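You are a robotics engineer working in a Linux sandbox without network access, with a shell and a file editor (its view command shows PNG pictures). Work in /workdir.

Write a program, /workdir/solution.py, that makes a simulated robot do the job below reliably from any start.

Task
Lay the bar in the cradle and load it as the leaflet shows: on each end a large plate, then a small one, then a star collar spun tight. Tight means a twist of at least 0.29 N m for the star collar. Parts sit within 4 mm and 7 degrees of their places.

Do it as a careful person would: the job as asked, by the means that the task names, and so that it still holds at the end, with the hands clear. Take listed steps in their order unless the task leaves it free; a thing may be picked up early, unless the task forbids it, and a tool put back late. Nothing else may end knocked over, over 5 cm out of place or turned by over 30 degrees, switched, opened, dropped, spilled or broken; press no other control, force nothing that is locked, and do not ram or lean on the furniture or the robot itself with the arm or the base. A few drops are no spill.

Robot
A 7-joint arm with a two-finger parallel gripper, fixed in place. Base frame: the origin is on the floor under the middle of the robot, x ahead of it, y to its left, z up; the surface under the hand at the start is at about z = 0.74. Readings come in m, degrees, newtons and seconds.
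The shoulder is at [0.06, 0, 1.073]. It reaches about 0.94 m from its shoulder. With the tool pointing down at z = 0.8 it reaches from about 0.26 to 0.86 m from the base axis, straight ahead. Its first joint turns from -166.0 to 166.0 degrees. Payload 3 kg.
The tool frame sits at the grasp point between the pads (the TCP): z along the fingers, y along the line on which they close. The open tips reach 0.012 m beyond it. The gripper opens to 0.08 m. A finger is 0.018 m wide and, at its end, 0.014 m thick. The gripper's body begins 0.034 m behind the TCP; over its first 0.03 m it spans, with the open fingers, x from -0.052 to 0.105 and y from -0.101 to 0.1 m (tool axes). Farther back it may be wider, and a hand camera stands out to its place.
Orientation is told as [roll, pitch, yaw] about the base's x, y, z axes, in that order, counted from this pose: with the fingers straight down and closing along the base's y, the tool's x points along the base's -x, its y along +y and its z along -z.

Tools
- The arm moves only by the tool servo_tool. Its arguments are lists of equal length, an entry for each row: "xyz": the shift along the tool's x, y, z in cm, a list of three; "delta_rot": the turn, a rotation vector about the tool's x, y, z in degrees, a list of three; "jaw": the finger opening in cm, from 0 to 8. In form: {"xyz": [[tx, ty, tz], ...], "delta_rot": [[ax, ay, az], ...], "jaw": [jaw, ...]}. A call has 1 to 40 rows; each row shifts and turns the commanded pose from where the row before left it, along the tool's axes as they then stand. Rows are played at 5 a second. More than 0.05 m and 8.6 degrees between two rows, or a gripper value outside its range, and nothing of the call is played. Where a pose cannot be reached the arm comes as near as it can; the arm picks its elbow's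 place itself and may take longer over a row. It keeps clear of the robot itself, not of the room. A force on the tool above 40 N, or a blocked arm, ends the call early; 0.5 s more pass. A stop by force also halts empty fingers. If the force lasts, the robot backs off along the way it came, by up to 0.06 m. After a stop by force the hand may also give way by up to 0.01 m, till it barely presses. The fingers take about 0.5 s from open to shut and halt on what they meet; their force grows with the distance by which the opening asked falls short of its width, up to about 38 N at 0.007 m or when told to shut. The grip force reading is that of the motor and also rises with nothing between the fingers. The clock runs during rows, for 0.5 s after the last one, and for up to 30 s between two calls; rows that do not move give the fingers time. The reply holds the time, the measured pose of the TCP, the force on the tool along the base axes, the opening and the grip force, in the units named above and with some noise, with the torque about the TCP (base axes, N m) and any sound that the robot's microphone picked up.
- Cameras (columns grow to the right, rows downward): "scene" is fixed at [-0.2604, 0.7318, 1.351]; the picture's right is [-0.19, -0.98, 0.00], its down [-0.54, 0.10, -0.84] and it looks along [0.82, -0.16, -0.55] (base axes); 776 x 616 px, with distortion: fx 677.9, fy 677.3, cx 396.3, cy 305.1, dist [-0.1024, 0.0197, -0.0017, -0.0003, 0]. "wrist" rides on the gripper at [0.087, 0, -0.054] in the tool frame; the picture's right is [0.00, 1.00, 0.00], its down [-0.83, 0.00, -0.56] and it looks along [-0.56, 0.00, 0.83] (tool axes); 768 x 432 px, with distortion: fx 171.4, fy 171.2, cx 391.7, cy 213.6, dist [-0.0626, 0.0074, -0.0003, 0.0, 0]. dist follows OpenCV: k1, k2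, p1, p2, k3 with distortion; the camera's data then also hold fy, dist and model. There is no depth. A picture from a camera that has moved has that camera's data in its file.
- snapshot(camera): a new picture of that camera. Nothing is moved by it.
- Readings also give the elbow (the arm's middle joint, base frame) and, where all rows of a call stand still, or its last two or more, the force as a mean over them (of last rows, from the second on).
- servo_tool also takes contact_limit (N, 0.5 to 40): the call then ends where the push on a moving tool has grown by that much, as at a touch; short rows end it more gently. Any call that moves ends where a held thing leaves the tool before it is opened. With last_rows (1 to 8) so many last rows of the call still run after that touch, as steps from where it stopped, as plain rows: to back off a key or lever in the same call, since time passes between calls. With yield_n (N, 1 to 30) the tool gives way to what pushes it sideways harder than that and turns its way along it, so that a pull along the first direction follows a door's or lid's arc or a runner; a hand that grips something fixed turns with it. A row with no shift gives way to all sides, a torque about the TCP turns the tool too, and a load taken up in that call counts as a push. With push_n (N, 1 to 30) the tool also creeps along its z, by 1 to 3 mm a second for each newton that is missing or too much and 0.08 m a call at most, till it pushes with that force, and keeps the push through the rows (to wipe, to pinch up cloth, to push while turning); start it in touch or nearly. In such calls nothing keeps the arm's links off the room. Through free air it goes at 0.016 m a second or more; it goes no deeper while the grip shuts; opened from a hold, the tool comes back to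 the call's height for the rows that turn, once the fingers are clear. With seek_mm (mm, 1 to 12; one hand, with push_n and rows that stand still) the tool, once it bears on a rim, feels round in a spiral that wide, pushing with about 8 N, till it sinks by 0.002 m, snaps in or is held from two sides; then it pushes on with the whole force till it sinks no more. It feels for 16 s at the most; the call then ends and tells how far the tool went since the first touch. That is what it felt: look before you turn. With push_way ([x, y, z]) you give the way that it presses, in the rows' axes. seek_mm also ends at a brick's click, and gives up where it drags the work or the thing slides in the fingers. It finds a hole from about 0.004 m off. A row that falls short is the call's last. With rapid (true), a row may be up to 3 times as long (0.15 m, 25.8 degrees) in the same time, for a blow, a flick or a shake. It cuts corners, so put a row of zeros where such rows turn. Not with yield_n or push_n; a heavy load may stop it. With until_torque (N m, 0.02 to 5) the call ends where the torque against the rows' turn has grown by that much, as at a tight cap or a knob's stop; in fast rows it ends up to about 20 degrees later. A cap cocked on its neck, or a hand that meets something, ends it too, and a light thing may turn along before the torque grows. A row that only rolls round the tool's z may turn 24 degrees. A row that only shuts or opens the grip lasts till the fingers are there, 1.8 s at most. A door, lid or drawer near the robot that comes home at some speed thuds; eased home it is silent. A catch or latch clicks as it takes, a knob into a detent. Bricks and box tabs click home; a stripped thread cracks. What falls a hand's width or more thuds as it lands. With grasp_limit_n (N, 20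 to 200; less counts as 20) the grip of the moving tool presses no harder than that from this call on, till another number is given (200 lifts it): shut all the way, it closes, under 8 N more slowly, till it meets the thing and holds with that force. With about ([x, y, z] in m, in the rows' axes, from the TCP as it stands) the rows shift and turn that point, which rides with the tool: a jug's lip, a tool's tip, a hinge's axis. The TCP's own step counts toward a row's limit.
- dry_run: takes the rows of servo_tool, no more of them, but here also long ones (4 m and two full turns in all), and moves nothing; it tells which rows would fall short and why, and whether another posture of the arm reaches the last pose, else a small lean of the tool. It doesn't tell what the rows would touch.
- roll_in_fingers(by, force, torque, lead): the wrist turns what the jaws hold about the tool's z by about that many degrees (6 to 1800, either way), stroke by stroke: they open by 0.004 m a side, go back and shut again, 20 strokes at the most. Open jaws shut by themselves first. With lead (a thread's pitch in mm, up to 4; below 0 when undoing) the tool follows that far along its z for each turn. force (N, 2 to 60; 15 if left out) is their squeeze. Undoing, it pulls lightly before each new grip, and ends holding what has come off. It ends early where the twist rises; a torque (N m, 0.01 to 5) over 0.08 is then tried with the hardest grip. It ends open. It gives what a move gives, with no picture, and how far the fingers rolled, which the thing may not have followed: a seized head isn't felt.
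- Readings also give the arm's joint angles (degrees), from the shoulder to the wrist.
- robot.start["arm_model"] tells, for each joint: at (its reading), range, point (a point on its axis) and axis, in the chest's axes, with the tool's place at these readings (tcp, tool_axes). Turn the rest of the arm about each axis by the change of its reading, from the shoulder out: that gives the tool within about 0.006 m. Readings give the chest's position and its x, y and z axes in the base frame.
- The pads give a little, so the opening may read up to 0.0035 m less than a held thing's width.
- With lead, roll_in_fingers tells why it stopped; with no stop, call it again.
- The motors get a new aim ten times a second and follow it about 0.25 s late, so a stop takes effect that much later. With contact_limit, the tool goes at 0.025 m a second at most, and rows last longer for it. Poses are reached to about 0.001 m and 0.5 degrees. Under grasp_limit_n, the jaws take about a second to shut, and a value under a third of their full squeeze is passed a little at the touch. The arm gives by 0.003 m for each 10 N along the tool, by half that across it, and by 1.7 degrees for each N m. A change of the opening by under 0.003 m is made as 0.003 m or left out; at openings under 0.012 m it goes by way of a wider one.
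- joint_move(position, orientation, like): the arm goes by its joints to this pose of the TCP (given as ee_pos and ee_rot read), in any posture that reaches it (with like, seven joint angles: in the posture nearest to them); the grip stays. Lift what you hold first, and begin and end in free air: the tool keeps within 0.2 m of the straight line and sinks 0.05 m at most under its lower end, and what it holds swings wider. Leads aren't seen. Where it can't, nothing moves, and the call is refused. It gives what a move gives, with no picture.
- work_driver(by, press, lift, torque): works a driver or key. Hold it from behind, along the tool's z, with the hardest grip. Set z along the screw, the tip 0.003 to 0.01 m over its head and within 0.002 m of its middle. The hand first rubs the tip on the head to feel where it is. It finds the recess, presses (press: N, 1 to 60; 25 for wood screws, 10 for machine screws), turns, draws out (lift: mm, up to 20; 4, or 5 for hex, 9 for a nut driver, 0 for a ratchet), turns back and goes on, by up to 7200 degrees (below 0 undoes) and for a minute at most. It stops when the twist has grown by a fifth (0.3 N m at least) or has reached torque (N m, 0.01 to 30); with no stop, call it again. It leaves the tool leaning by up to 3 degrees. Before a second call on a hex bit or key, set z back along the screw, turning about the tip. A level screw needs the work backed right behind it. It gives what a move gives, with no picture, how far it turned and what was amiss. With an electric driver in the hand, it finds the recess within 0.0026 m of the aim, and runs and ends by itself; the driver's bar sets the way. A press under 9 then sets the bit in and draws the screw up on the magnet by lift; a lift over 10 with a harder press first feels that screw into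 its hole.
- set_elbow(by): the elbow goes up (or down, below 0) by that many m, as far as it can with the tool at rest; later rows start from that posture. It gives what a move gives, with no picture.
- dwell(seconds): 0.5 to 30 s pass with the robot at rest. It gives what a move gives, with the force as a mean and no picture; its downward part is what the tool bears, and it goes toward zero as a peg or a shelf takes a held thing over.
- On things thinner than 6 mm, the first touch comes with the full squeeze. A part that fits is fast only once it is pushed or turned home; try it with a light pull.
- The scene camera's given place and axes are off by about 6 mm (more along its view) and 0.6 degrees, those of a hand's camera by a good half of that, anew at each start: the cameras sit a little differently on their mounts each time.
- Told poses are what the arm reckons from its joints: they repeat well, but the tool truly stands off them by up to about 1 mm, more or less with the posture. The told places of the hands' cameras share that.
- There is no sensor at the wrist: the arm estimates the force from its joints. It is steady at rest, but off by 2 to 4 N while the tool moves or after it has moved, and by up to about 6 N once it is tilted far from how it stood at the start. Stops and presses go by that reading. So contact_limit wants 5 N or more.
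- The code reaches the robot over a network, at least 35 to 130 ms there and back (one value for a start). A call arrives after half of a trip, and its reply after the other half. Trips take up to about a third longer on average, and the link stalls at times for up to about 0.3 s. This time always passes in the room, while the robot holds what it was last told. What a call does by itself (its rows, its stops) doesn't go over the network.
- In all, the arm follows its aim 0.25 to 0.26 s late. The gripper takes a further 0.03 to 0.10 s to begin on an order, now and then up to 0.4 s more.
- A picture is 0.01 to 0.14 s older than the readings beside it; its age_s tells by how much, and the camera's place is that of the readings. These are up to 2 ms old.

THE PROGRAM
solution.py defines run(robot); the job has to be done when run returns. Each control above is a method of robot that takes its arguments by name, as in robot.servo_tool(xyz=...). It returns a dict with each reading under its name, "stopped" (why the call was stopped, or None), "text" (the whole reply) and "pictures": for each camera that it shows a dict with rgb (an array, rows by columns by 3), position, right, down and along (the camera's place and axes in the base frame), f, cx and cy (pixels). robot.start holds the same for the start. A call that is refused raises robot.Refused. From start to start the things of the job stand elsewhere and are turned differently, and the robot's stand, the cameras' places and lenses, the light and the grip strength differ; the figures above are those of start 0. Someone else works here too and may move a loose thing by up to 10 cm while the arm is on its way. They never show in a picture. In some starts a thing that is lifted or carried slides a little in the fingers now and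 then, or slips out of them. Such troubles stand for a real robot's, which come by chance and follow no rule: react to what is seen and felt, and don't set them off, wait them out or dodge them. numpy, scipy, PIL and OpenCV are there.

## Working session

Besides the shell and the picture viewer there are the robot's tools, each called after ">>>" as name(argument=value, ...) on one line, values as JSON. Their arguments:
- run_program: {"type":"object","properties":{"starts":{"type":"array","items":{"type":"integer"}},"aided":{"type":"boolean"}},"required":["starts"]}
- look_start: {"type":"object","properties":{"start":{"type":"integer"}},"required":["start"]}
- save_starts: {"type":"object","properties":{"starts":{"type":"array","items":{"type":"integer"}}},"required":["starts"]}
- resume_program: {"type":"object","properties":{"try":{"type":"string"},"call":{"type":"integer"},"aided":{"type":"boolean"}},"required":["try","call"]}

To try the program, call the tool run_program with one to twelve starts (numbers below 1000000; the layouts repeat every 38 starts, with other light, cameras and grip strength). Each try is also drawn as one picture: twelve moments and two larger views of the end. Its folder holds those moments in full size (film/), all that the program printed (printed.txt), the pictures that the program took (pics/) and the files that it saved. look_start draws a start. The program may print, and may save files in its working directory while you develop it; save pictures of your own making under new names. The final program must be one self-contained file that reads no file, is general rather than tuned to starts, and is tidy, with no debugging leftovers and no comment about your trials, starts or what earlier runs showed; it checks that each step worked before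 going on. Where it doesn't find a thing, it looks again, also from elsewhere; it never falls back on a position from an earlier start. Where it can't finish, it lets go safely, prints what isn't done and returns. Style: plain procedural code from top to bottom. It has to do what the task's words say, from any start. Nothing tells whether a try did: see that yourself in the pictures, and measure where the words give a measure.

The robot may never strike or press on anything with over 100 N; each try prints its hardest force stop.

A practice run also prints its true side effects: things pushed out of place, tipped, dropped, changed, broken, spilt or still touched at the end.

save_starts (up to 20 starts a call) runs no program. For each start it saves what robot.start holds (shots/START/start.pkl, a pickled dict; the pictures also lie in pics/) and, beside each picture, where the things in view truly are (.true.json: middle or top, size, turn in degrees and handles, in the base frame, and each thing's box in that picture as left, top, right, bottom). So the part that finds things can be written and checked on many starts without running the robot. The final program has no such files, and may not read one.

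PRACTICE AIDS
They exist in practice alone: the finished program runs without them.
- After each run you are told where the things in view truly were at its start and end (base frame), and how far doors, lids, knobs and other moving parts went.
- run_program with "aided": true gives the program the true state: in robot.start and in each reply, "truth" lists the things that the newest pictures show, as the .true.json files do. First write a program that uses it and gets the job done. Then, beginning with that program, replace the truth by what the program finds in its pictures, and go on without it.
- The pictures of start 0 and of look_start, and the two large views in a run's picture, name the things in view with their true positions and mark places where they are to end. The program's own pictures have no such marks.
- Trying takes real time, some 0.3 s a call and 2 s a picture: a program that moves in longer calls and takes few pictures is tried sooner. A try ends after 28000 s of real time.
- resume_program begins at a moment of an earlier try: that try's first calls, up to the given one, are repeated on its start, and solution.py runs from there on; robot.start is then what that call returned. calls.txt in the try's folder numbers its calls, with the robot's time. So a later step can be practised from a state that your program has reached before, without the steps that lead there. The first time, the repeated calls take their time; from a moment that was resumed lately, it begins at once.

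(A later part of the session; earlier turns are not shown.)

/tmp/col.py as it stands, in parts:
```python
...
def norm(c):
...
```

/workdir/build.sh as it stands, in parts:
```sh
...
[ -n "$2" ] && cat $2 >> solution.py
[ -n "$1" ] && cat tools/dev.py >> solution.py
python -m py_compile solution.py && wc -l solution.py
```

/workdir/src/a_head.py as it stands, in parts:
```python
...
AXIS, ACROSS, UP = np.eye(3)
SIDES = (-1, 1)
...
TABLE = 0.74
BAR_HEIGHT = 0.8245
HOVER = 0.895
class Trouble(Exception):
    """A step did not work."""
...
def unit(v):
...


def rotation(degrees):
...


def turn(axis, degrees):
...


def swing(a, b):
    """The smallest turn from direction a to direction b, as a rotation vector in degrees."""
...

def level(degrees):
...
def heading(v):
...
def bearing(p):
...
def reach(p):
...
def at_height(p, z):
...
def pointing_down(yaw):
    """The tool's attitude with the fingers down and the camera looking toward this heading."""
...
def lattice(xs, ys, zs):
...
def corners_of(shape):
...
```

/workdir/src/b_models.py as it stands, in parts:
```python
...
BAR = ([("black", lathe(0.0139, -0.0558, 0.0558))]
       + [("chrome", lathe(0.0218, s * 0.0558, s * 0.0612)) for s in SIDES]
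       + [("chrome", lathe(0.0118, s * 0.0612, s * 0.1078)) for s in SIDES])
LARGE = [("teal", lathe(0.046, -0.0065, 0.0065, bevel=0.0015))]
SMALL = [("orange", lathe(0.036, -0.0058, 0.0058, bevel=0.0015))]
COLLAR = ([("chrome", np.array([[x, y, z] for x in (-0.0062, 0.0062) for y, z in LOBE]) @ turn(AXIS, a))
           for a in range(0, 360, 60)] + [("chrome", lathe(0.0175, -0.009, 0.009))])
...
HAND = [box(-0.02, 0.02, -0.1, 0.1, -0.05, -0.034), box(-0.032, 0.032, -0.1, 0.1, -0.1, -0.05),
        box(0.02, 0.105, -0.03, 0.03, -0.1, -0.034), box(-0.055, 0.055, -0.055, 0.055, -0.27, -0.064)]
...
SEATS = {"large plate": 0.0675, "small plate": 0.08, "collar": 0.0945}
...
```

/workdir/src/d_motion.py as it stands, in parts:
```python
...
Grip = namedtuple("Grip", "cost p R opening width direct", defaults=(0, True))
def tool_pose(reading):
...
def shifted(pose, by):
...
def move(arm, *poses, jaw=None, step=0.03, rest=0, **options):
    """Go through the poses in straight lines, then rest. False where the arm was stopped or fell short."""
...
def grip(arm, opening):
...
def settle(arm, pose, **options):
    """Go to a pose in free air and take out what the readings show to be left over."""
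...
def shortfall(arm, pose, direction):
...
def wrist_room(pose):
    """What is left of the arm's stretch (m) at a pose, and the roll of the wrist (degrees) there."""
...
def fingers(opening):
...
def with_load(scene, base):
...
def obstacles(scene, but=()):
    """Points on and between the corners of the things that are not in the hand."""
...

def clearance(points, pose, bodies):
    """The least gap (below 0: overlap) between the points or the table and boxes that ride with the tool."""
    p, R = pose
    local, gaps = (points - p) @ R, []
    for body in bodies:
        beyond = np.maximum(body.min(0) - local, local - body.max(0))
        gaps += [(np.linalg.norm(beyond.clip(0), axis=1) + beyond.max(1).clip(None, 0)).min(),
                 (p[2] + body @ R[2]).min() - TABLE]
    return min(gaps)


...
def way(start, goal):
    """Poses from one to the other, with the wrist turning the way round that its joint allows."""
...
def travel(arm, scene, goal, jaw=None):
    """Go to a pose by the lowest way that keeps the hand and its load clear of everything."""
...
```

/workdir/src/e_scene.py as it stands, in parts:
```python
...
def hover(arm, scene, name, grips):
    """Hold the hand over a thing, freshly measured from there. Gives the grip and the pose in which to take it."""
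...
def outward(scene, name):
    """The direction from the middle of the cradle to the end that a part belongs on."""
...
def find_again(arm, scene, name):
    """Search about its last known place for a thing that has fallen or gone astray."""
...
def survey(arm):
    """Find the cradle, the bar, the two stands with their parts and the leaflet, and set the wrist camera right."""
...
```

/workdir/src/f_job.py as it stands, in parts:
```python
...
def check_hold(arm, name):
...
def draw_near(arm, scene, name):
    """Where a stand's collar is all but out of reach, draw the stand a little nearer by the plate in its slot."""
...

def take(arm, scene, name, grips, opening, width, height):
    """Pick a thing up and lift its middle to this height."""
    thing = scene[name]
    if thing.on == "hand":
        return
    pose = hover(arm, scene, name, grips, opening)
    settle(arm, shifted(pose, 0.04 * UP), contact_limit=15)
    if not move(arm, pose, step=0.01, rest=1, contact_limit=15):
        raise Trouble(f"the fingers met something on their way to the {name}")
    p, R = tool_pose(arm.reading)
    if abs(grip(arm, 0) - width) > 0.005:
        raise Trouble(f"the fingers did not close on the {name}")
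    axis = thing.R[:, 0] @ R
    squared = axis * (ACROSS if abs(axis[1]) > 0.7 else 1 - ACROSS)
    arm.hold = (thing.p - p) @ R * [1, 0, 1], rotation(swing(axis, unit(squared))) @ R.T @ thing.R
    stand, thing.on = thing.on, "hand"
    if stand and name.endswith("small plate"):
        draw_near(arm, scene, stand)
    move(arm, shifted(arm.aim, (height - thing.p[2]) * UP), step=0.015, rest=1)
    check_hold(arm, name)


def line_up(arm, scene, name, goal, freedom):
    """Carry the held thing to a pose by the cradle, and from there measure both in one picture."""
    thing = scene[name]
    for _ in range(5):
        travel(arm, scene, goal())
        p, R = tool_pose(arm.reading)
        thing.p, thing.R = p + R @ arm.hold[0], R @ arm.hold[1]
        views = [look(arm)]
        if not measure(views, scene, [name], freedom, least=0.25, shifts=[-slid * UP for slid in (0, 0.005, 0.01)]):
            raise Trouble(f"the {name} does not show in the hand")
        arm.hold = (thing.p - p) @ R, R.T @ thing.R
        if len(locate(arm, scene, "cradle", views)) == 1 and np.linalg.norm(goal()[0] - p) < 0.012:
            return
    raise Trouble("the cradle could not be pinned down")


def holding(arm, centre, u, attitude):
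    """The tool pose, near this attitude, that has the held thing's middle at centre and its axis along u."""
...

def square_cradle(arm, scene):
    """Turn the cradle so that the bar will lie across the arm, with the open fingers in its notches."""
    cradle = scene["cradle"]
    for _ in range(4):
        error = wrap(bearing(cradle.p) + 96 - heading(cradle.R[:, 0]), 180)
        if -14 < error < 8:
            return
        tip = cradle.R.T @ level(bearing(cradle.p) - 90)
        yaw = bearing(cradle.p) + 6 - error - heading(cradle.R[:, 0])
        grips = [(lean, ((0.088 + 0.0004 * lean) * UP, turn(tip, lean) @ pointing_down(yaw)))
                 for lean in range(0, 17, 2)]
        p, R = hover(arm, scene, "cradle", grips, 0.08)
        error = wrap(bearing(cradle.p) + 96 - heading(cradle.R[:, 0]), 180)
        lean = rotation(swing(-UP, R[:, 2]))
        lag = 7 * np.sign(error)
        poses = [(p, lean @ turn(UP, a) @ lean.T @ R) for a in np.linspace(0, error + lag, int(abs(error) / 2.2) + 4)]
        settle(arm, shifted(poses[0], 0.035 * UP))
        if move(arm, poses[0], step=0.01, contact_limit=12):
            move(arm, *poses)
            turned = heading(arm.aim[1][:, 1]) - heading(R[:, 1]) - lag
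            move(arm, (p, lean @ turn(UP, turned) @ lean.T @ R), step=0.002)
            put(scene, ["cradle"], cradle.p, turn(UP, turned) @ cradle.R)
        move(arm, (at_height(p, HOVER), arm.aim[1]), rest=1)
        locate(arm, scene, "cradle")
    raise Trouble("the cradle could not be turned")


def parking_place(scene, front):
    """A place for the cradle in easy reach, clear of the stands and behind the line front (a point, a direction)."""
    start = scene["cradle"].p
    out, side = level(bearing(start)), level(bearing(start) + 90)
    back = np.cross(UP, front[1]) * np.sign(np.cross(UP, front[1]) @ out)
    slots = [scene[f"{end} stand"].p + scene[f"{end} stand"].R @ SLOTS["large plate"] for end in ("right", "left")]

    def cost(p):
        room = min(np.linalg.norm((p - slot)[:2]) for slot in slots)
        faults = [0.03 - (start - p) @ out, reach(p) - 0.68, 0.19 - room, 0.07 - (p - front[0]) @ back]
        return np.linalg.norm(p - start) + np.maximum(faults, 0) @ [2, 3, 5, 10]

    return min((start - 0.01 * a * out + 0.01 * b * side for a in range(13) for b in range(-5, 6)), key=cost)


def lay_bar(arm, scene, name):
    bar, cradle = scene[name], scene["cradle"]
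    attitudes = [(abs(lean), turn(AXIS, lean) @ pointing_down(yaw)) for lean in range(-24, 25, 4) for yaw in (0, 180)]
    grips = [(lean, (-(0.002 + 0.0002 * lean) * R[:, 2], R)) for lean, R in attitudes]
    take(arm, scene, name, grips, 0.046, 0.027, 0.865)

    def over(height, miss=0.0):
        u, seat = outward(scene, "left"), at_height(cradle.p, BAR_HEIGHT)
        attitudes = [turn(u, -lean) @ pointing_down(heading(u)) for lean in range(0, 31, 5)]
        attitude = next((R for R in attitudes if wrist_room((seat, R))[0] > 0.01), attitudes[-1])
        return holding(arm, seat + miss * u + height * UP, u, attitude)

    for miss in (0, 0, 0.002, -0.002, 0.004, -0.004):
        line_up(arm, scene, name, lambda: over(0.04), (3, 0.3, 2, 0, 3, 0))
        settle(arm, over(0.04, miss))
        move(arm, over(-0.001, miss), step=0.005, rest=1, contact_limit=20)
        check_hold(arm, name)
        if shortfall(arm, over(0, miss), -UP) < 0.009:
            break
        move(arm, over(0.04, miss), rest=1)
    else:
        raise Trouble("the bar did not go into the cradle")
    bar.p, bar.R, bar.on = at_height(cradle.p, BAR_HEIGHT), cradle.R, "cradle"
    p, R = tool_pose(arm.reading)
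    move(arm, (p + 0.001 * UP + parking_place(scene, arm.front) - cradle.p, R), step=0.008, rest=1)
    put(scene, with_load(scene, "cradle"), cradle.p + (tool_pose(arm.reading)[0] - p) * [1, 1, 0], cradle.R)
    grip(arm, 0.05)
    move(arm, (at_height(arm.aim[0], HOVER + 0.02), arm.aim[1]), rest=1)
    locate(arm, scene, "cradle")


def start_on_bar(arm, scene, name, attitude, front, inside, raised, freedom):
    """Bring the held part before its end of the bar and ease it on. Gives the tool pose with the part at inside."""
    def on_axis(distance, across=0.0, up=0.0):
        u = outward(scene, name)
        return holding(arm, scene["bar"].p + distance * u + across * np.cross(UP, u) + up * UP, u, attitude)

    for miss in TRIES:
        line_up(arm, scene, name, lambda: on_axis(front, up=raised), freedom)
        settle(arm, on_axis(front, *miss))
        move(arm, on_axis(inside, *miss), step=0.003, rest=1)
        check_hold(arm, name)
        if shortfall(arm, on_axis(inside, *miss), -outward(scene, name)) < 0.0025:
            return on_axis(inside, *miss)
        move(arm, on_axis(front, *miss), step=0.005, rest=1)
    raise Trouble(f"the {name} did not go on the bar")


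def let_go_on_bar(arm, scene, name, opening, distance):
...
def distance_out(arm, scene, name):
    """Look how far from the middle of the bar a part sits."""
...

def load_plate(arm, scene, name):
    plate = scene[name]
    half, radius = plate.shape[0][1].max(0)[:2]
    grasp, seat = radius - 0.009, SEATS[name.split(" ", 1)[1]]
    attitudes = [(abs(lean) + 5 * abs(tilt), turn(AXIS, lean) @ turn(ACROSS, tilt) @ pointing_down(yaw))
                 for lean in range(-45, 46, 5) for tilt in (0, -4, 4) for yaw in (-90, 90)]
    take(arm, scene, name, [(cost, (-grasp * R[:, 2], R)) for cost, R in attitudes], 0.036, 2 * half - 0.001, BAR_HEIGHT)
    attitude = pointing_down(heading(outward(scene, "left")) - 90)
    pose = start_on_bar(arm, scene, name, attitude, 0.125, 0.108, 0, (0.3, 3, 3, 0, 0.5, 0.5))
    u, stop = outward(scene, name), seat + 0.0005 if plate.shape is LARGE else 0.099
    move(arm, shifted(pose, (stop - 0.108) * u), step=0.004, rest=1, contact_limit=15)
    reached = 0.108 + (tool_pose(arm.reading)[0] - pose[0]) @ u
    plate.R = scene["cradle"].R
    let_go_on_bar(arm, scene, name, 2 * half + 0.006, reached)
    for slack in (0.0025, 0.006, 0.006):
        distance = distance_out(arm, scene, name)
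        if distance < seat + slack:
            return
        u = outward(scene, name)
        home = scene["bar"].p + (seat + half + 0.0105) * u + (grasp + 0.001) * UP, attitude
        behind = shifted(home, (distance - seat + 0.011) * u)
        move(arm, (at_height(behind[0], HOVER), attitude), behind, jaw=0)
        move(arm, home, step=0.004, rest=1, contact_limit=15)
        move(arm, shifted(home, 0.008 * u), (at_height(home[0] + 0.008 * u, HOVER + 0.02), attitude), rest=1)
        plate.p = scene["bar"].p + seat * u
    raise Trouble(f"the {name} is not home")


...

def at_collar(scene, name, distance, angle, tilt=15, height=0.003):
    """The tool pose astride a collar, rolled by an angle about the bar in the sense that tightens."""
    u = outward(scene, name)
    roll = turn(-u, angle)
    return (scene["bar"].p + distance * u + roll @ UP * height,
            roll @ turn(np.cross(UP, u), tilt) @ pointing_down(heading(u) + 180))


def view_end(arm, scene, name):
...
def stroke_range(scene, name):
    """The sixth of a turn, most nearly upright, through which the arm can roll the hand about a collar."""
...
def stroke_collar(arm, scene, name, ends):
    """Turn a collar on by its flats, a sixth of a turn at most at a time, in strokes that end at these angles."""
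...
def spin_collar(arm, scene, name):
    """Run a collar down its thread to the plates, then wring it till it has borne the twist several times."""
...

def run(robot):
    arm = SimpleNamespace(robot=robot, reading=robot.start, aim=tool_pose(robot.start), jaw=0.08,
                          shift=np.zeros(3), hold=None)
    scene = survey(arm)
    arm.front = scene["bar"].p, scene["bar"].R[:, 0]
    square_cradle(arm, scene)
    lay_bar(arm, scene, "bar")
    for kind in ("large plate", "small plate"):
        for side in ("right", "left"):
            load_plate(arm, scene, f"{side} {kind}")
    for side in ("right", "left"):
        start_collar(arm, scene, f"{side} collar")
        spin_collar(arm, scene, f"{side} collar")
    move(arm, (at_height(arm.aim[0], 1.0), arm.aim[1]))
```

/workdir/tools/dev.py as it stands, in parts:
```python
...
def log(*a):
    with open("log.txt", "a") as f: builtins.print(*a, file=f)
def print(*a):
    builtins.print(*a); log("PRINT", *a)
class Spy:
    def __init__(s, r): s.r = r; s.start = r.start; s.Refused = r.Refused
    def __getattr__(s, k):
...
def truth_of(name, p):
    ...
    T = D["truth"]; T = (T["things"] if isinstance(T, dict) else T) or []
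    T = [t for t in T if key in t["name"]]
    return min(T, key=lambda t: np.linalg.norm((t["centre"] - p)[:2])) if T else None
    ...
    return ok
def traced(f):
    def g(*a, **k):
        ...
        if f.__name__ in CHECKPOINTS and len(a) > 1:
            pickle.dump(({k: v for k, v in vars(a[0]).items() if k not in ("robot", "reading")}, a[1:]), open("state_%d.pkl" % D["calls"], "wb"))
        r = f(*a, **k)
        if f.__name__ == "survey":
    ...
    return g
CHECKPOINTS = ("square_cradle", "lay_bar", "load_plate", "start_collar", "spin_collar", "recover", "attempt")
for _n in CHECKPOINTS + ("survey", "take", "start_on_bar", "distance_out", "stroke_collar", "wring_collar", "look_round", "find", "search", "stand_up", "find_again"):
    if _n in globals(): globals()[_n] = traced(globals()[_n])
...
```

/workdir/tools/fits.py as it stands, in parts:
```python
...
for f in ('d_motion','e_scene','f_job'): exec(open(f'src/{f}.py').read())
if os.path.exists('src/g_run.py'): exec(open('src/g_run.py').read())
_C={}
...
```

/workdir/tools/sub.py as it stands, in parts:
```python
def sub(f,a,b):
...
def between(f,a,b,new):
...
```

```bash
cd /workdir && cat > /tmp/e.py <<'E'
exec(open('tools/sub.py').read())
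A,B,C,D,E_,F='src/a_head.py','src/b_models.py','src/c_vision.py','src/d_motion.py','src/e_scene.py','src/f_job.py'
between(F,'def take(','def line_up(','''def tilted(tilt, roll, yaw=0):
    """A tool attitude that closes across a part's bore: tilted out of its plane with the camera's side going down,
    and rolled about its axis."""
    return turn(AXIS, roll) @ turn(UP, yaw) @ turn(ACROSS, -tilt) @ pointing_down(0)


def grips_for(thing):
    """The ways to take the bar or a part, with some more for a part that has fallen."""
    if thing.shape is BAR:
        attitudes = [(abs(lean), tilted(0, lean, yaw)) for lean in range(-24, 25, 4) for yaw in (0, 180)]
        return [Grip(lean, -(0.002 + 0.0002 * lean) * R[:, 2], R, 0.046, 0.027) for lean, R in attitudes]
    half, radius = corners_of(thing.shape).max(0)[:2]
    attitudes = [(abs(lean) + 5 * abs(tilt), turn(AXIS, lean) @ turn(ACROSS, tilt) @ pointing_down(yaw))
                 for lean in range(-45, 46, 5) for tilt in (0, -4, 4) for yaw in (-90, 90)]
    by_faces = [Grip(cost, (0.009 - radius) * R[:, 2], R, 0.036, 2 * half - 0.001) for cost, R in attitudes]
    rolls = range(0, 360, 60 if thing.shape is COLLAR else 15)
    from_face = [(100 + abs(tilt + 65) + 2000 * out, out * AXIS, tilted(tilt, roll))
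                 for tilt in range(-75, -44, 10) for roll in rolls for out in (0.004, 0.0075, 0.0105)]
    if thing.shape is COLLAR:
        attitudes = [(tilt + 4 * abs(roll), 0.0025 + 0.00035 * abs(roll), tilted(tilt, roll, yaw))
                     for tilt in (15, 20, 25) for roll in (0, -5, 5, -10, 10) for yaw in (0, 180)]
        usual = [Grip(cost, -out * R[:, 2], R, 0.07, 0.05) for cost, out, R in attitudes]
        more = ([Grip(*way, 0.068, 0.05) for way in from_face]
                + [g._replace(cost=g.cost + 200, p=0.6 * g.p, direct=False) for g in by_faces])
    elif thing.shape is SMALL:
        usual, more = by_faces, [Grip(*way, 0.08, 0.071) for way in from_face]
    else:
        attitudes = [tilted(-77, roll) for roll in rolls]
        usual, more = by_faces, [Grip(100, 0.009 * AXIS + s * 0.029 * R[:, 1], R, 0.044, 0.036, False)
                                 for R in attitudes for s in SIDES]
    return usual if thing.on else usual + more


def take(arm, scene, name, height):
    """Pick a thing up and lift its middle to this height. Tells whether it can go to its place in this grip."""
    thing = scene[name]
    choice, pose = hover(arm, scene, name, grips_for(thing))
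    approach = pose[1][:, 2]
    settle(arm, shifted(pose, -0.04 * approach), contact_limit=15)
    move(arm, pose, step=0.01, rest=1, contact_limit=15)
    if shortfall(arm, pose, approach) > 0.004:
        raise Trouble(f"the fingers met something on their way to the {name}")
    p, R = tool_pose(arm.reading)
    if abs(grip(arm, 0) - choice.width) > 0.005:
        raise Trouble(f"the fingers did not close on the {name}")
    axis = thing.R[:, 0] @ R
    squared = axis * (ACROSS if abs(axis[1]) > 0.7 else 1 - ACROSS)
    arm.hold = (thing.p - p) @ R * [1, not choice.direct, 1], rotation(swing(axis, unit(squared))) @ R.T @ thing.R
    stand, thing.on = thing.on, "hand"
    if stand and name.endswith("small plate"):
        draw_near(arm, scene, stand)
    arm.taken = arm.aim
    move(arm, shifted(arm.aim, max(height - thing.p[2], 0.03) * UP), step=0.015, rest=1)
    check_hold(arm, name)
    return choice.direct


def pinched(arm):
    return abs(arm.hold[1][1, 0]) > 0.7


def on_table(scene, p):
    """How far a place lies behind the line up to which the table is known to reach."""
    leaflet = scene["leaflet"]
    return (p - leaflet.p) @ leaflet.R[:, 1] + leaflet.room


def stand_up(arm, scene, name):
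    """Stand the held part on its rim, in a free place where the hand can take it the usual way."""
    thing, points = scene[name], obstacles(scene)
    steps, choices = np.arange(-0.3, 0.31, 0.025), []
    for p in at_height(scene["cradle"].p, TABLE + corners_of(thing.shape)[:, 1].max()) + lattice(steps, steps, [0]):
        room = np.linalg.norm((points - p)[:, :2], axis=1).min()
        if room > 0.05 and 0.02 < on_table(scene, p) < scene["leaflet"].room - 0.05 and 0.45 < reach(p) < 0.76:
            for side in (0,) if pinched(arm) else (-70, -50, 50, 70):
                u = level(bearing(p) + side)
                attitude = pointing_down(heading(u) + 90) if pinched(arm) else tilted(-77, 0, heading(u) + 180)
                pose = holding(arm, p, u, attitude)
                gap = min(clearance(points, shifted(pose, by), HAND, 0) for by in (0 * u, -0.04 * pose[1][:, 2]))
                cost = np.linalg.norm(p - thing.p) - 3 * min(room, 0.09) - 20 * min(gap, wrist_room(pose)[0], 0.02)
                choices.append((cost, p, pose))
    if not choices:
        raise Trouble(f"there is no room to stand the {name} up")
    _, p, pose = min(choices, key=lambda choice: choice[0])
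    travel(arm, scene, shifted(pose, 0.03 * UP))
    check_hold(arm, name)
    move(arm, shifted(pose, -0.002 * UP), step=0.005, rest=1, contact_limit=8)
    grip(arm, arm.reading["width"] + 0.008)
    thing.p, thing.R, thing.on = p, pose[1] @ arm.hold[1], None
    clear = shifted(arm.aim, -0.04 * pose[1][:, 2])
    move(arm, clear, step=0.005)
    move(arm, (at_height(clear[0], HOVER), clear[1]))
    find_again(arm, scene, name)


def fetch(arm, scene, name):
    """Take a part in a grip in which it can go on the bar. Gives the tool's attitude for that."""
    for _ in range(3):
        if take(arm, scene, name, BAR_HEIGHT):
            u = outward(scene, name)
            if pinched(arm):
                return pointing_down(heading(outward(scene, "left")) - 90)
            upright = [holding(arm, u, u, pointing_down(heading(u) + yaw))[1] for yaw in (0, 180)]
            return min(upright, key=lambda R: R[:, 2] @ u)
        stand_up(arm, scene, name)
    raise Trouble(f"the {name} does not stay upright")


''')
sub(D,'def clearance(points, pose, bodies):','def clearance(points, pose, bodies, floor=TABLE):')
sub(D,'(p[2] + body @ R[2]).min() - TABLE]','(p[2] + body @ R[2]).min() - floor]')
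sub(D,'between the points or the table and boxes','between the points or the floor and boxes')
sub(F,'''        grips = [(lean, ((0.088 + 0.0004 * lean) * UP, turn(tip, lean) @ pointing_down(yaw)))
                 for lean in range(0, 17, 2)]
        p, R = hover(arm, scene, "cradle", grips, 0.08)''','''        grips = [Grip(lean, (0.088 + 0.0004 * lean) * UP, turn(tip, lean) @ pointing_down(yaw), 0.08)
                 for lean in range(0, 17, 2)]
        _, (p, R) = hover(arm, scene, "cradle", grips)''')
between(F,'def parking_place(','    slots = [','''def parking_place(scene):
    """A place for the cradle in easy reach, clear of the stands and of the table's edge."""
    start = scene["cradle"].p
    out, side = level(bearing(start)), level(bearing(start) + 90)
''')
sub(F,'0.07 - (p - front[0]) @ back]','0.07 - on_table(scene, p)]')
sub(F,'parking_place(scene, arm.front)','parking_place(scene)')
between(F,'    attitudes = [(abs(lean), turn(AXIS, lean) @ pointing_down(yaw)) for lean in range(-24','\n    def over(','''    take(arm, scene, name, 0.865)
''')
sub(F,'''        settle(arm, over(0.04, miss))
''','''        settle(arm, over(0.04, miss))
        check_hold(arm, name)
''')
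sub(F,'''        settle(arm, on_axis(front, *miss))
''','''        settle(arm, on_axis(front, *miss))
        check_hold(arm, name)
''')
between(F,'def load_plate(','def at_collar(','''def start_plate(arm, scene, name):
    """Put a plate on the bar: a large one all the way, a small one as far as the fingers have room."""
    plate = scene[name]
    attitude = fetch(arm, scene, name)
    freedom = (0.3, 3, 3, 0, 0.5, 0.5) if pinched(arm) else (2, 2, 2, 0, 4, 4)
    pose = start_on_bar(arm, scene, name, attitude, 0.125, 0.108, 0, freedom)
    u, stop = outward(scene, name), SEATS["large plate"] + 0.0005 if plate.shape is LARGE else 0.099
    move(arm, shifted(pose, (stop - 0.108) * u), step=0.004, rest=1, contact_limit=15)
    reached = 0.108 + (tool_pose(arm.reading)[0] - pose[0]) @ u
    plate.R = scene["cradle"].R
    let_go_on_bar(arm, scene, name, min(arm.reading["width"] + 0.007, 0.08), reached)


def load_plate(arm, scene, name):
    """Put a plate on the bar and push it home with the shut fingers."""
    plate, seat = scene[name], SEATS[name.split(" ", 1)[1]]
    half, radius = corners_of(plate.shape).max(0)[:2]
    if plate.on != "cradle":
        start_plate(arm, scene, name)
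    for slack in (0.0025, 0.006, 0.006):
        distance = distance_out(arm, scene, name)
        if distance < seat + slack:
            return
        u, attitude = outward(scene, name), pointing_down(heading(outward(scene, "left")) - 90)
        home = scene["bar"].p + (seat + half + 0.0105) * u + (radius - 0.008) * UP, attitude
        behind = shifted(home, (distance - seat + 0.011) * u)
        travel(arm, scene, (at_height(behind[0], HOVER), attitude), jaw=0)
        move(arm, behind)
        move(arm, home, step=0.004, rest=1, contact_limit=15)
        move(arm, shifted(home, 0.008 * u), (at_height(home[0] + 0.008 * u, HOVER + 0.02), attitude), rest=1)
        plate.p = scene["bar"].p + seat * u
    raise Trouble(f"the {name} is not home")


def start_collar(arm, scene, name):
    """Put a collar on the bar and give it a first turn into the thread."""
    collar = scene[name]
    attitude = turn(outward(scene, name), 15) @ fetch(arm, scene, name)
    freedom = (2, 0.5, 2, 5, 4, 1) if abs(arm.hold[1][1, 1]) > 0.9 else (2, 2, 2, 5, 4, 4)
    p, R = start_on_bar(arm, scene, name, attitude, 0.128, 0.11, 0.05, freedom)
    u = outward(scene, name)
    p, centre = p - 0.007 * u, p + R @ arm.hold[0]
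    move(arm, (p, R), step=0.002)
    move(arm, *[(centre + turn(-u, a) @ (p - centre), turn(-u, a) @ R) for a in range(5, 31, 5)])
    collar.R = arm.aim[1] @ arm.hold[1]
    let_go_on_bar(arm, scene, name, 0.066, 0.1054)


''')
between(F,'def run(robot)',None,'''def load_collar(arm, scene, name):
    if scene[name].on != "cradle":
        start_collar(arm, scene, name)
    spin_collar(arm, scene, name)
''')
sub(F,'''    take(arm, scene, name, 0.865)
''','''    square_cradle(arm, scene)
    take(arm, scene, name, 0.865)
''')
open('src/g_run.py','w').write('''

# ---------------------------------------------------------------- the job

def let_go(arm, scene):
    """Put back what the hand holds, open it and lift it clear."""
    for name in with_load(scene, "hand")[1:]:
        if arm.reading["width"] > 0.006:
            travel(arm, scene, shifted(arm.taken, 0.04 * UP))
            move(arm, arm.taken, step=0.005, rest=1, contact_limit=10)
        scene[name].p, scene[name].on = arm.aim[0], None
    if arm.jaw == 0:
        grip(arm, min(arm.reading["width"] + 0.016, 0.08))
    move(arm, (at_height(arm.aim[0], max(arm.aim[0][2], 0.92)), arm.aim[1]), step=0.015)


def attempt(arm, scene, step, name):
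    """Do a step. Where it goes wrong, find the thing again and start the step anew."""
    for tries in range(6):
        try:
            if tries:
                let_go(arm, scene)
                find_again(arm, scene, name)
            return step(arm, scene, name)
        except Trouble as trouble:
            print(f"Trouble: {trouble}.")
    raise Trouble(f"the {name} could not be put in its place")


def run(robot):
    arm = SimpleNamespace(robot=robot, reading=robot.start, aim=tool_pose(robot.start), jaw=0.08,
                          shift=np.zeros(3), hold=None, taken=None)
    scene = survey(arm)
    attempt(arm, scene, lay_bar, "bar")
    for kind in SEATS:
        for side in ("right", "left"):
            attempt(arm, scene, load_collar if kind == "collar" else load_plate, f"{side} {kind}")
    move(arm, (at_height(arm.aim[0], 1.0), arm.aim[1]), jaw=0.08)
''')
open('tools/exp_drop.py','w').write('''

DROP = {"armed": False}
_line_up = line_up
def line_up(arm, scene, name, goal, freedom):
    if not DROP["armed"]: return _line_up(arm, scene, name, goal, freedom)
    DROP["armed"] = False
    poses = way(arm.aim, goal())
    k = int(DROP["rng"].integers(1, len(poses)))
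    (p, R), rows, jaws = arm.aim, [], []
    for i, (g, A) in enumerate(poses[:k + 2]):
        rows.append(((100 * R.T @ (g - p)).round(2).tolist(), Rotation.from_matrix(R.T @ A).as_rotvec(degrees=True).round(2).tolist()))
        p, R = g, A
        jaws.append(0 if i < k else 100 * (arm.reading["width"] + 0.012))
    rows += [([0, 0, 0], [0, 0, 0])] * 2; jaws += [100 * (arm.reading["width"] + 0.012)] * 2
    arm.reading = arm.robot.servo_tool(xyz=[r[0] for r in rows[:40]], delta_rot=[r[1] for r in rows[:40]], jaw=jaws[:40])
    arm.aim = tool_pose(arm.reading); arm.jaw = jaws[-1] / 100
    scene[name].p, scene[name].on = arm.aim[0], None
    raise Trouble("forced %d/%d" % (k, len(poses)))
def short_collar(arm, scene, name):
    if scene[name].on != "cradle": start_collar(arm, scene, name)
    view_end(arm, scene, name); distance_out(arm, scene, name)
    stroke_collar(arm, scene, name, [stroke_range(scene, name)[1]] * 3)
def experiment(robot):
    arm = SimpleNamespace(robot=robot, reading=robot.start, aim=tool_pose(robot.start), jaw=0.08,
                          shift=np.zeros(3), hold=None, taken=None)
    scene = survey(arm)
    DROP["rng"] = np.random.default_rng(int(1e5 * abs(scene["bar"].p[0])))
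    steps = [(lay_bar, "bar")] + [(short_collar if kind == "collar" else load_plate, f"{side} {kind}") for kind in SEATS for side in ("right", "left")]
    result = []
    for step, name in steps:
        DROP["armed"] = name != "bar" or DROP["rng"].random() < 0.5; D["notes"] = []
        try: attempt(arm, scene, step, name); ok = "ok"
        except Trouble as t: ok = "FAILED"
        builtins.print(name, ok, " ".join(D["notes"]))
        if ok != "ok": break
''')
sub('tools/dev.py','''def print(*a):
    builtins.print(*a); log("PRINT", *a)''','''def print(*a):
    if "notes" in D and str(a[0]).startswith("Trouble"): D["notes"].append("!" + a[0][9:].replace("the ", "").replace("right ", "").replace("left ", "")[:28] + "@%d" % D["calls"])
    else: builtins.print(*a)
    log("PRINT", *a)''')
sub('tools/dev.py','''def traced(f):''','''_any_pose = any_pose
def any_pose(views, shape, place, others, seeds):
    score, p, R = r = _any_pose(views, shape, place, others, seeds)
    t = truth_of({id(BAR): "bar", id(LARGE): "a large plate", id(SMALL): "a small plate", id(COLLAR): "a collar"}[id(shape)], p)
    tilt = np.degrees(np.arccos(abs(R[2, 0])))
    log("POSE %.2f" % score, p, "tilt %.0f" % tilt, "true", t and (np.round(1e3 * (p - t["centre"])), t["tilt"]))
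    if "notes" in D: D["notes"].append("[%.2f z%.0f t%.0f r%.2f e%.0f]" % (score, 1e3 * (p[2] - TABLE), tilt, reach(p), 1e3 * np.linalg.norm(p - t["centre"]) if t else -1))
    D.setdefault("poses", []).append(dict(calls=[v["picture"].get("call") for v in views], shift=D["arm"].shift, fingers=[v["fingers"] for v in views], shape=shape, place=place, others=others, seeds=seeds, true=t, found=r))
    pickle.dump(D["poses"], open("poses.pkl", "wb"))
    return r
_choose = choose
def choose(scene, name, grips):
    g = _choose(scene, name, grips); t = scene[name]; pose = t.p + t.R @ g.p, t.R @ g.R; pts = obstacles(scene, [name])
    log("CHOOSE", name, t.on, "cost %.0f" % g.cost, "hand %.1f fingers %.1f" % (1e3 * clearance(pts, pose, HAND), 1e3 * clearance(pts, pose, fingers(g.opening))), "stretch %.3f roll %.0f" % wrist_room(pose), "lean %.0f" % np.degrees(np.arccos(-pose[1][2, 2])))
    return g
def traced(f):''')
sub('tools/dev.py','''CHECKPOINTS = ("square_cradle", "lay_bar", "load_plate", "start_collar", "spin_collar", "recover", "attempt")''','''CHECKPOINTS = ("lay_bar", "load_plate", "start_collar", "spin_collar", "find_again", "stand_up")''')
sub('tools/dev.py',''' "stand_up", "find_again"):''',''' "let_go"):''')
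sub('tools/dev.py','''a[1:]), open''','''a[1:]), open''')
sub('tools/dev.py','''T = [t for t in T if key in t["name"]]''','''T = [t for t in T if key in t["name"]]''')
E
python /tmp/e.py && ./build.sh dev tools/exp_drop.py && python -m pyflakes solution.py 2>&1 | head
```

```text
1283 solution.py
python3.13: No module named pyflakes
```

>>> run_program(starts=[12,15,21,22,24,27,28,29], aided=true)

```text
start 12: the program ran to its end; ended at 672 s after 308 calls; force stops 1, the hardest at 40 N; side effects: bell large right is still touched; picture: runs/037_start12/film.png
truly, at the start (base frame, m): dumbbell cradle middle [0.577, 0.543, 0.788], turned 73.0 degrees; dumbbell bar middle [0.445, 0.46, 0.762], turned -127.0 degrees; large weight plate middle [0.309, 0.642, 0.794], turned 38.0 degrees; small weight plate middle [0.28, 0.685, 0.784], turned -142.0 degrees; large weight plate middle [0.733, 0.314, 0.794], turned -115.0 degrees; small weight plate middle [0.779, 0.29, 0.784], turned 65.0 degrees; star collar middle [0.247, 0.725, 0.772], turned 121.0 degrees; plate stand middle [0.279, 0.684, 0.751], turned -52.0 degrees
truly, at the end (base frame, m): dumbbell cradle middle [0.533, 0.498, 0.788], turned 138.0 degrees; dumbbell bar middle [0.533, 0.499, 0.825], turned -131.0 degrees; large weight plate middle [0.482, 0.543, 0.824], turned -131.0 degrees; small weight plate middle [0.473, 0.551, 0.824], turned -131.0 degrees; large weight plate middle [0.587, 0.452, 0.824], turned -134.0 degrees; star collar middle [0.247, 0.726, 0.772], turned -57.0 degrees; star collar middle [0.761, 0.441, 0.749], turned 74.0 degrees; plate stand middle [0.779, 0.29, 0.751], turned -25.0 degrees; leaflet middle [0.764, 0.659, 0.873], turned -46.0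 degrees
bar ok !forced 1/7.@23 [0.60 z20 t90 r0.60 e2]
right large plate ok !forced 4/7.@60 [0.69 z44 t90 r0.72 e2]
left large plate ok !forced 4/7.@97 [0.68 z45 t90 r0.70 e2]
right small plate ok !forced 3/9.@134 [0.76 z17 t22 r0.73 e2]
left small plate ok !forced 2/8.@176 [0.62 z43 t90 r0.73 e2]
right collar FAILED !forced 19/25.@218 [0.59 z5 t1 r0.83 e4] !fingers met something on the@236 [0.58 z5 t1 r0.83 e4] !fingers met something on the@254 [0.58 z5 t5 r0.83 e4] !fingers met something on the@272 [0.59 z5 t5 r0.83 e4] !fingers met something on the@290 [0.60 z5 t5 r0.83 e4] !fingers met something on the@308
calls 308 real 794

start 15: the program ran to its end; ended at 348 s after 118 calls; force stops 0; side effects: bell cradle is still touched; picture: runs/037_start15/film.png
truly, at the start (base frame, m): dumbbell cradle middle [0.55, 0.442, 0.788], turned -57.0 degrees; dumbbell bar middle [0.363, 0.401, 0.762], turned -124.0 degrees; large weight plate middle [0.332, 0.599, 0.794], turned 11.0 degrees; small weight plate middle [0.325, 0.65, 0.784], turned -169.0 degrees; large weight plate middle [0.684, 0.341, 0.794], turned -168.0 degrees; small weight plate middle [0.691, 0.29, 0.784], turned 11.0 degrees; star collar middle [0.314, 0.701, 0.772], turned 95.0 degrees; star collar middle [0.703, 0.239, 0.772], turned -85.0 degrees; plate stand middle [0.324, 0.65, 0.751], turned -79.0 degrees
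truly, at the end (base frame, m): dumbbell cradle middle [0.551, 0.443, 0.788], turned -44.0 degrees; dumbbell bar middle [0.474, 0.436, 0.769], turned -95.0 degrees; large weight plate middle [0.332, 0.599, 0.794], turned 11.0 degrees; small weight plate middle [0.325, 0.65, 0.784], turned -169.0 degrees; large weight plate middle [0.684, 0.341, 0.794], turned -168.0 degrees; star collar middle [0.314, 0.701, 0.772], turned 95.0 degrees; plate stand middle [0.324, 0.65, 0.751], turned -79.0 degrees; leaflet middle [0.631, 0.659, 0.873], turned -44.0 degrees
bar FAILED !forced 5/8.@23 [0.23 z33 t61 r0.61 e29] [0.57 z29 t83 r0.60 e1] !fingers met something on the@46 [0.57 z31 t84 r0.60 e2] !fingers met something on the@64 [0.59 z30 t83 r0.60 e2] !fingers met something on the@82 [0.56 z30 t84 r0.60 e1] !fingers met something on the@100 [0.57 z30 t83 r0.60 e1] !fingers met something on the@118
calls 118 real 406

start 21: the program ran to its end; ended at 262 s after 126 calls; force stops 0; side effects: none; picture: runs/037_start21/film.png
truly, at the start (base frame, m): dumbbell cradle middle [0.523, 0.452, 0.788], turned -45.0 degrees; dumbbell bar middle [0.418, 0.365, 0.762], turned -129.0 degrees; large weight plate middle [0.35, 0.694, 0.794], turned 57.0 degrees; small weight plate middle [0.308, 0.725, 0.784], turned -123.0 degrees; large weight plate middle [0.626, 0.255, 0.794], turned -160.0 degrees; small weight plate middle [0.641, 0.206, 0.784], turned 20.0 degrees; star collar middle [0.263, 0.752, 0.772], turned 141.0 degrees; star collar middle [0.66, 0.157, 0.772], turned -76.0 degrees; plate stand middle [0.642, 0.206, 0.751], turned -70.0 degrees
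truly, at the end (base frame, m): dumbbell cradle middle [0.506, 0.435, 0.788], turned -45.0 degrees; dumbbell bar middle [0.505, 0.435, 0.825], turned -135.0 degrees; large weight plate middle [0.35, 0.694, 0.794], turned 57.0 degrees; small weight plate middle [0.308, 0.725, 0.784], turned -123.0 degrees; large weight plate middle [0.61, 0.342, 0.786], turned -140.0 degrees; small weight plate middle [0.641, 0.206, 0.784], turned 20.0 degrees; star collar middle [0.263, 0.752, 0.772], turned 141.0 degrees; star collar middle [0.66, 0.157, 0.772], turned 90.0 degrees; plate stand middle [0.642, 0.206, 0.751], turned -70.0 degrees; leaflet middle [0.685, 0.614, 0.873], turned -45.0 degrees
bar ok 
right large plate FAILED !forced 4/5.@30 [0.26 z63 t72 r0.64 e32] [0.70 z45 t90 r0.65 e2] !fingers met something on the@54 [0.72 z45 t90 r0.65 e2] !fingers met something on the@72 [0.71 z45 t90 r0.65 e2] !fingers met something on the@90 [0.70 z44 t90 r0.65 e2] !fingers met something on the@108 [0.72 z45 t90 r0.65 e2] !fingers met something on the@126
calls 126 real 295

start 22: the program ran to its end; ended at 1022 s after 498 calls; force stops 2, the hardest at 40 N; side effects: bell large right was dropped, not set down; picture: runs/037_start22/film.png
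truly, at the start (base frame, m): dumbbell cradle middle [0.511, 0.399, 0.788], turned -155.0 degrees; dumbbell bar middle [0.412, 0.298, 0.762], turned -130.0 degrees; large weight plate middle [0.286, 0.614, 0.794], turned 41.0 degrees; small weight plate middle [0.255, 0.656, 0.784], turned -140.0 degrees; large weight plate middle [0.612, 0.261, 0.794], turned -102.0 degrees; small weight plate middle [0.662, 0.247, 0.784], turned 78.0 degrees; star collar middle [0.22, 0.695, 0.772], turned 124.0 degrees; star collar middle [0.713, 0.238, 0.772], turned -18.0 degrees; leaflet middle [0.619, 0.578, 0.873], turned -45.0 degrees; plate stand middle [0.254, 0.655, 0.751], turned -50.0 degrees
truly, at the end (base frame, m): dumbbell cradle middle [0.481, 0.398, 0.788], turned 145.0 degrees; dumbbell bar middle [0.482, 0.397, 0.825], turned -125.0 degrees; large weight plate middle [0.426, 0.436, 0.824], turned 55.0 degrees; small weight plate middle [0.416, 0.443, 0.824], turned 55.0 degrees; large weight plate middle [0.537, 0.359, 0.824], turned 55.0 degrees; star collar middle [0.395, 0.458, 0.825], turned 56.0 degrees; leaflet middle [0.619, 0.578, 0.873], turned -45.0 degrees; plate stand middle [0.254, 0.654, 0.751], turned -50.0 degrees; plate stand middle [0.666, 0.247, 0.751], turned -11.0 degrees
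bar ok 
right large plate ok !forced 2/5.@48 [0.68 z12 t6 r0.58 e1] !stopped in row 3: held thing@69 [0.77 z21 t19 r0.58 e1] [0.73 z8 t3 r0.54 e2] !fingers met something on the@112 [0.74 z7 t3 r0.54 e2] !fingers met something on the@130 [0.73 z7 t3 r0.54 e2] [0.77 z8 t3 r0.50 e2] [0.73 z45 t89 r0.50 e1]
left large plate ok !forced 7/8.@215 [0.25 z91 t84 r0.56 e143] [0.77 z8 t3 r0.58 e2] [0.70 z45 t90 r0.53 e1]
right small plate ok !forced 2/6.@282 [0.76 z29 t1 r0.62 e1]
left small plate ok !forced 4/9.@324 [0.63 z38 t90 r0.63 e1]
right collar ok !forced 6/25.@366 [0.74 z32 t7 r0.69 e2]
left collar ok !forced 4/25.@451 [0.57 z33 t55 r0.68 e1]
calls 498 real 1264

start 24: the program ran to its end; ended at 300 s after 117 calls; force stops 1, the hardest at 40 N; side effects: bell cradle is still touched; picture: runs/037_start24/film.png
truly, at the start (base frame, m): dumbbell cradle middle [0.489, 0.593, 0.788], turned 33.0 degrees; dumbbell bar middle [0.294, 0.54, 0.762], turned -123.0 degrees; large weight plate middle [0.167, 0.712, 0.794], turned 50.0 degrees; small weight plate middle [0.129, 0.748, 0.784], turned -130.0 degrees; large weight plate middle [0.518, 0.378, 0.794], turned -150.0 degrees; small weight plate middle [0.541, 0.332, 0.784], turned 29.0 degrees; star collar middle [0.088, 0.781, 0.772], turned 133.0 degrees; star collar middle [0.568, 0.287, 0.772], turned -67.0 degrees
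truly, at the end (base frame, m): dumbbell cradle middle [0.489, 0.594, 0.788], turned -28.0 degrees; dumbbell bar middle [0.429, 0.583, 0.77], turned -105.0 degrees; large weight plate middle [0.167, 0.712, 0.794], turned 50.0 degrees; small weight plate middle [0.129, 0.748, 0.784], turned -130.0 degrees; large weight plate middle [0.518, 0.378, 0.794], turned -150.0 degrees; small weight plate middle [0.541, 0.332, 0.784], turned 29.0 degrees; star collar middle [0.088, 0.781, 0.772], turned 133.0 degrees; star collar middle [0.568, 0.287, 0.772], turned -67.0 degrees; leaflet middle [0.579, 0.791, 0.873], turned -45.0 degrees; plate stand middle [0.542, 0.332, 0.751], turned -60.0 degrees; plate stand middle [0.128, 0.747, 0.751], turned -40.0 degrees
bar FAILED !forced 6/9.@32 [0.51 z27 t84 r0.69 e3] !fingers met something on the@49 [0.55 z28 t84 r0.69 e2] !fingers met something on the@66 [0.54 z27 t84 r0.69 e3] !fingers met something on the@83 [0.53 z27 t84 r0.69 e3] !fingers met something on the@100 [0.54 z27 t84 r0.69 e3] !fingers met something on the@117
calls 117 real 334

start 27: the program ran to its end; ended at 366 s after 163 calls; force stops 0; side effects: bell bar is still touched; picture: runs/037_start27/film.png
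truly, at the start (base frame, m): dumbbell cradle middle [0.453, 0.523, 0.788], turned -45.0 degrees; dumbbell bar middle [0.326, 0.447, 0.762], turned -139.0 degrees; large weight plate middle [0.224, 0.72, 0.794], turned 78.0 degrees; small weight plate middle [0.174, 0.734, 0.784], turned -102.0 degrees; large weight plate middle [0.609, 0.35, 0.794], turned -132.0 degrees; small weight plate middle [0.646, 0.313, 0.784], turned 48.0 degrees; star collar middle [0.123, 0.744, 0.772], turned 161.0 degrees; star collar middle [0.685, 0.279, 0.772], turned -49.0 degrees; plate stand middle [0.646, 0.314, 0.751], turned -42.0 degrees
truly, at the end (base frame, m): dumbbell cradle middle [0.44, 0.502, 0.788], turned -33.0 degrees; dumbbell bar middle [0.439, 0.502, 0.825], turned -122.0 degrees; large weight plate middle [0.224, 0.72, 0.794], turned 78.0 degrees; small weight plate middle [0.174, 0.734, 0.784], turned -102.0 degrees; large weight plate middle [0.506, 0.411, 0.754], turned 152.0 degrees; small weight plate middle [0.648, 0.311, 0.784], turned 47.0 degrees; star collar middle [0.123, 0.744, 0.772], turned 161.0 degrees; star collar middle [0.687, 0.276, 0.772], turned 144.0 degrees; plate stand middle [0.649, 0.311, 0.751], turned -43.0 degrees; leaflet middle [0.666, 0.611, 0.873], turned -44.0 degrees; plate stand middle [0.174, 0.733, 0.751], turned -12.0 degrees
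bar ok 
right large plate FAILED !forced 2/5.@45 [0.67 z5 t2 r0.65 e1] !fingers met something on the@63 [0.66 z5 t2 r0.65 e2] !stopped in row 3: held thing@84 [0.69 z9 t7 r0.69 e3] !fingers met something on the@103 [0.71 z8 t7 r0.68 e3] !fingers met something on the@121 [0.70 z9 t7 r0.69 e3] [0.71 z12 t12 r0.61 e2] !fingers met something on the@163
calls 163 real 385

start 28: the program ran to its end; ended at 1296 s after 532 calls; force stops 1, the hardest at 40 N; side effects: none; picture: runs/037_start28/film.png
truly, at the start (base frame, m): dumbbell cradle middle [0.39, 0.665, 0.788], turned -155.0 degrees; dumbbell bar middle [0.284, 0.543, 0.762], turned -131.0 degrees; large weight plate middle [0.142, 0.729, 0.794], turned 25.0 degrees; small weight plate middle [0.123, 0.778, 0.784], turned -156.0 degrees; large weight plate middle [0.514, 0.477, 0.794], turned -116.0 degrees; small weight plate middle [0.559, 0.452, 0.784], turned 63.0 degrees; star collar middle [0.101, 0.824, 0.772], turned 108.0 degrees; star collar middle [0.606, 0.429, 0.772], turned -33.0 degrees
truly, at the end (base frame, m): dumbbell cradle middle [0.36, 0.609, 0.788], turned 161.0 degrees; dumbbell bar middle [0.359, 0.61, 0.825], turned -109.0 degrees; large weight plate middle [0.295, 0.632, 0.824], turned -109.0 degrees; small weight plate middle [0.284, 0.637, 0.824], turned -109.0 degrees; large weight plate middle [0.423, 0.588, 0.824], turned -109.0 degrees; small weight plate middle [0.434, 0.584, 0.824], turned -109.0 degrees; star collar middle [0.268, 0.616, 0.754], turned 79.0 degrees; star collar middle [0.458, 0.575, 0.825], turned -109.0 degrees; leaflet middle [0.58, 0.773, 0.873], turned -47.0 degrees; plate stand middle [0.123, 0.776, 0.751], turned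 -65.0 degrees; plate stand middle [0.56, 0.452, 0.751], turned -26.0 degrees
bar ok !forced 6/7.@32 [0.63 z95 t76 r0.74 e1]
right large plate ok !forced 4/5.@69 [0.26 z48 t86 r0.67 e107] [0.65 z45 t90 r0.77 e1]
left large plate ok !forced 7/8.@118 [0.26 z53 t69 r0.67 e29] [0.64 z46 t90 r0.67 e2]
right small plate ok !forced 6/7.@161 [0.31 z80 t85 r0.69 e75] [0.61 z36 t90 r0.72 e2]
left small plate ok !forced 3/8.@209 [0.74 z18 t20 r0.71 e1]
right collar ok !forced 23/29.@251 [0.48 z8 t4 r0.70 e3]
left collar FAILED !forced 19/21.@306 [0.45 z12 t26 r0.65 e2] !fingers met something on the@323 [0.40 z12 t15 r0.65 e3] [0.33 z31 t77 r0.46 e257] [0.32 z85 t81 r0.67 e75] [0.42 z13 t24 r0.65 e2] [0.40 z81 t89 r0.68 e73] [0.28 z23 t68 r0.81 e126] [0.44 z13 t27 r0.65 e1] !fingers met something on the@388 [0.38 z13 t20 r0.65 e1] [0.35 z40 t73 r0.46 e256] [0.36 z92 t86 r0.67 e81] [0.43 z14 t20 r0.65 e1] !fingers met something on the@430 [0.37 z13 t20 r0.65 e1] [0.36 z31 t72 r0.46 e258] [0.31 z89 t85 r0.67 e79] [0.41 z14 t20 r0.65 e1] [0.52 z85 t89 r0.67 e78] !collar is not on bar.@475 [0.34 z21 t39 r0.65 e7] [0.38 z11 t15 r0.65 e3] [0.30 z79 t88 r0.67 e68] [0.40 z30 t77 r0.46 e258] [0.32 z15 t27 r0.65 e2] [0.42 z14 t21 r0.65 e1] [0.61 z85 t89 r0.67 e77] !collar is not on bar.@532
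calls 532 real 1618

start 29: the program ran to its end; ended at 428 s after 181 calls; force stops 1, the hardest at 40 N; side effects: bell large right is still touched; picture: runs/037_start29/film.png
truly, at the start (base frame, m): dumbbell cradle middle [0.373, 0.542, 0.788], turned -165.0 degrees; dumbbell bar middle [0.209, 0.502, 0.762], turned -134.0 degrees; large weight plate middle [0.144, 0.725, 0.794], turned 38.0 degrees; small weight plate middle [0.114, 0.767, 0.784], turned -143.0 degrees; large weight plate middle [0.469, 0.368, 0.794], turned -139.0 degrees; small weight plate middle [0.501, 0.327, 0.784], turned 41.0 degrees; star collar middle [0.082, 0.808, 0.772], turned 121.0 degrees; star collar middle [0.536, 0.288, 0.772], turned -56.0 degrees
truly, at the end (base frame, m): dumbbell cradle middle [0.359, 0.523, 0.788], turned 169.0 degrees; dumbbell bar middle [0.358, 0.523, 0.825], turned -101.0 degrees; large weight plate middle [0.144, 0.725, 0.794], turned 38.0 degrees; small weight plate middle [0.114, 0.767, 0.784], turned -143.0 degrees; large weight plate middle [0.444, 0.463, 0.755], turned -67.0 degrees; small weight plate middle [0.501, 0.327, 0.785], turned 41.0 degrees; star collar middle [0.082, 0.808, 0.772], turned 121.0 degrees; star collar middle [0.536, 0.288, 0.772], turned 125.0 degrees; plate stand middle [0.502, 0.328, 0.751], turned -49.0 degrees; leaflet middle [0.473, 0.756, 0.873], turned -45.0 degrees
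bar ok !forced 4/8.@23 [0.59 z29 t83 r0.58 e2] !bar does not show in hand.@51 [0.58 z28 t83 r0.58 e2]
right large plate FAILED !forced 3/7.@91 [0.64 z14 t12 r0.60 e1] !fingers met something on the@109 [0.64 z14 t14 r0.60 e3] !fingers met something on the@127 [0.65 z12 t11 r0.60 e4] !fingers met something on the@145 [0.65 z14 t12 r0.60 e2] !fingers met something on the@163 [0.66 z11 t9 r0.60 e5] !fingers met something on the@181
calls 181 real 464
```

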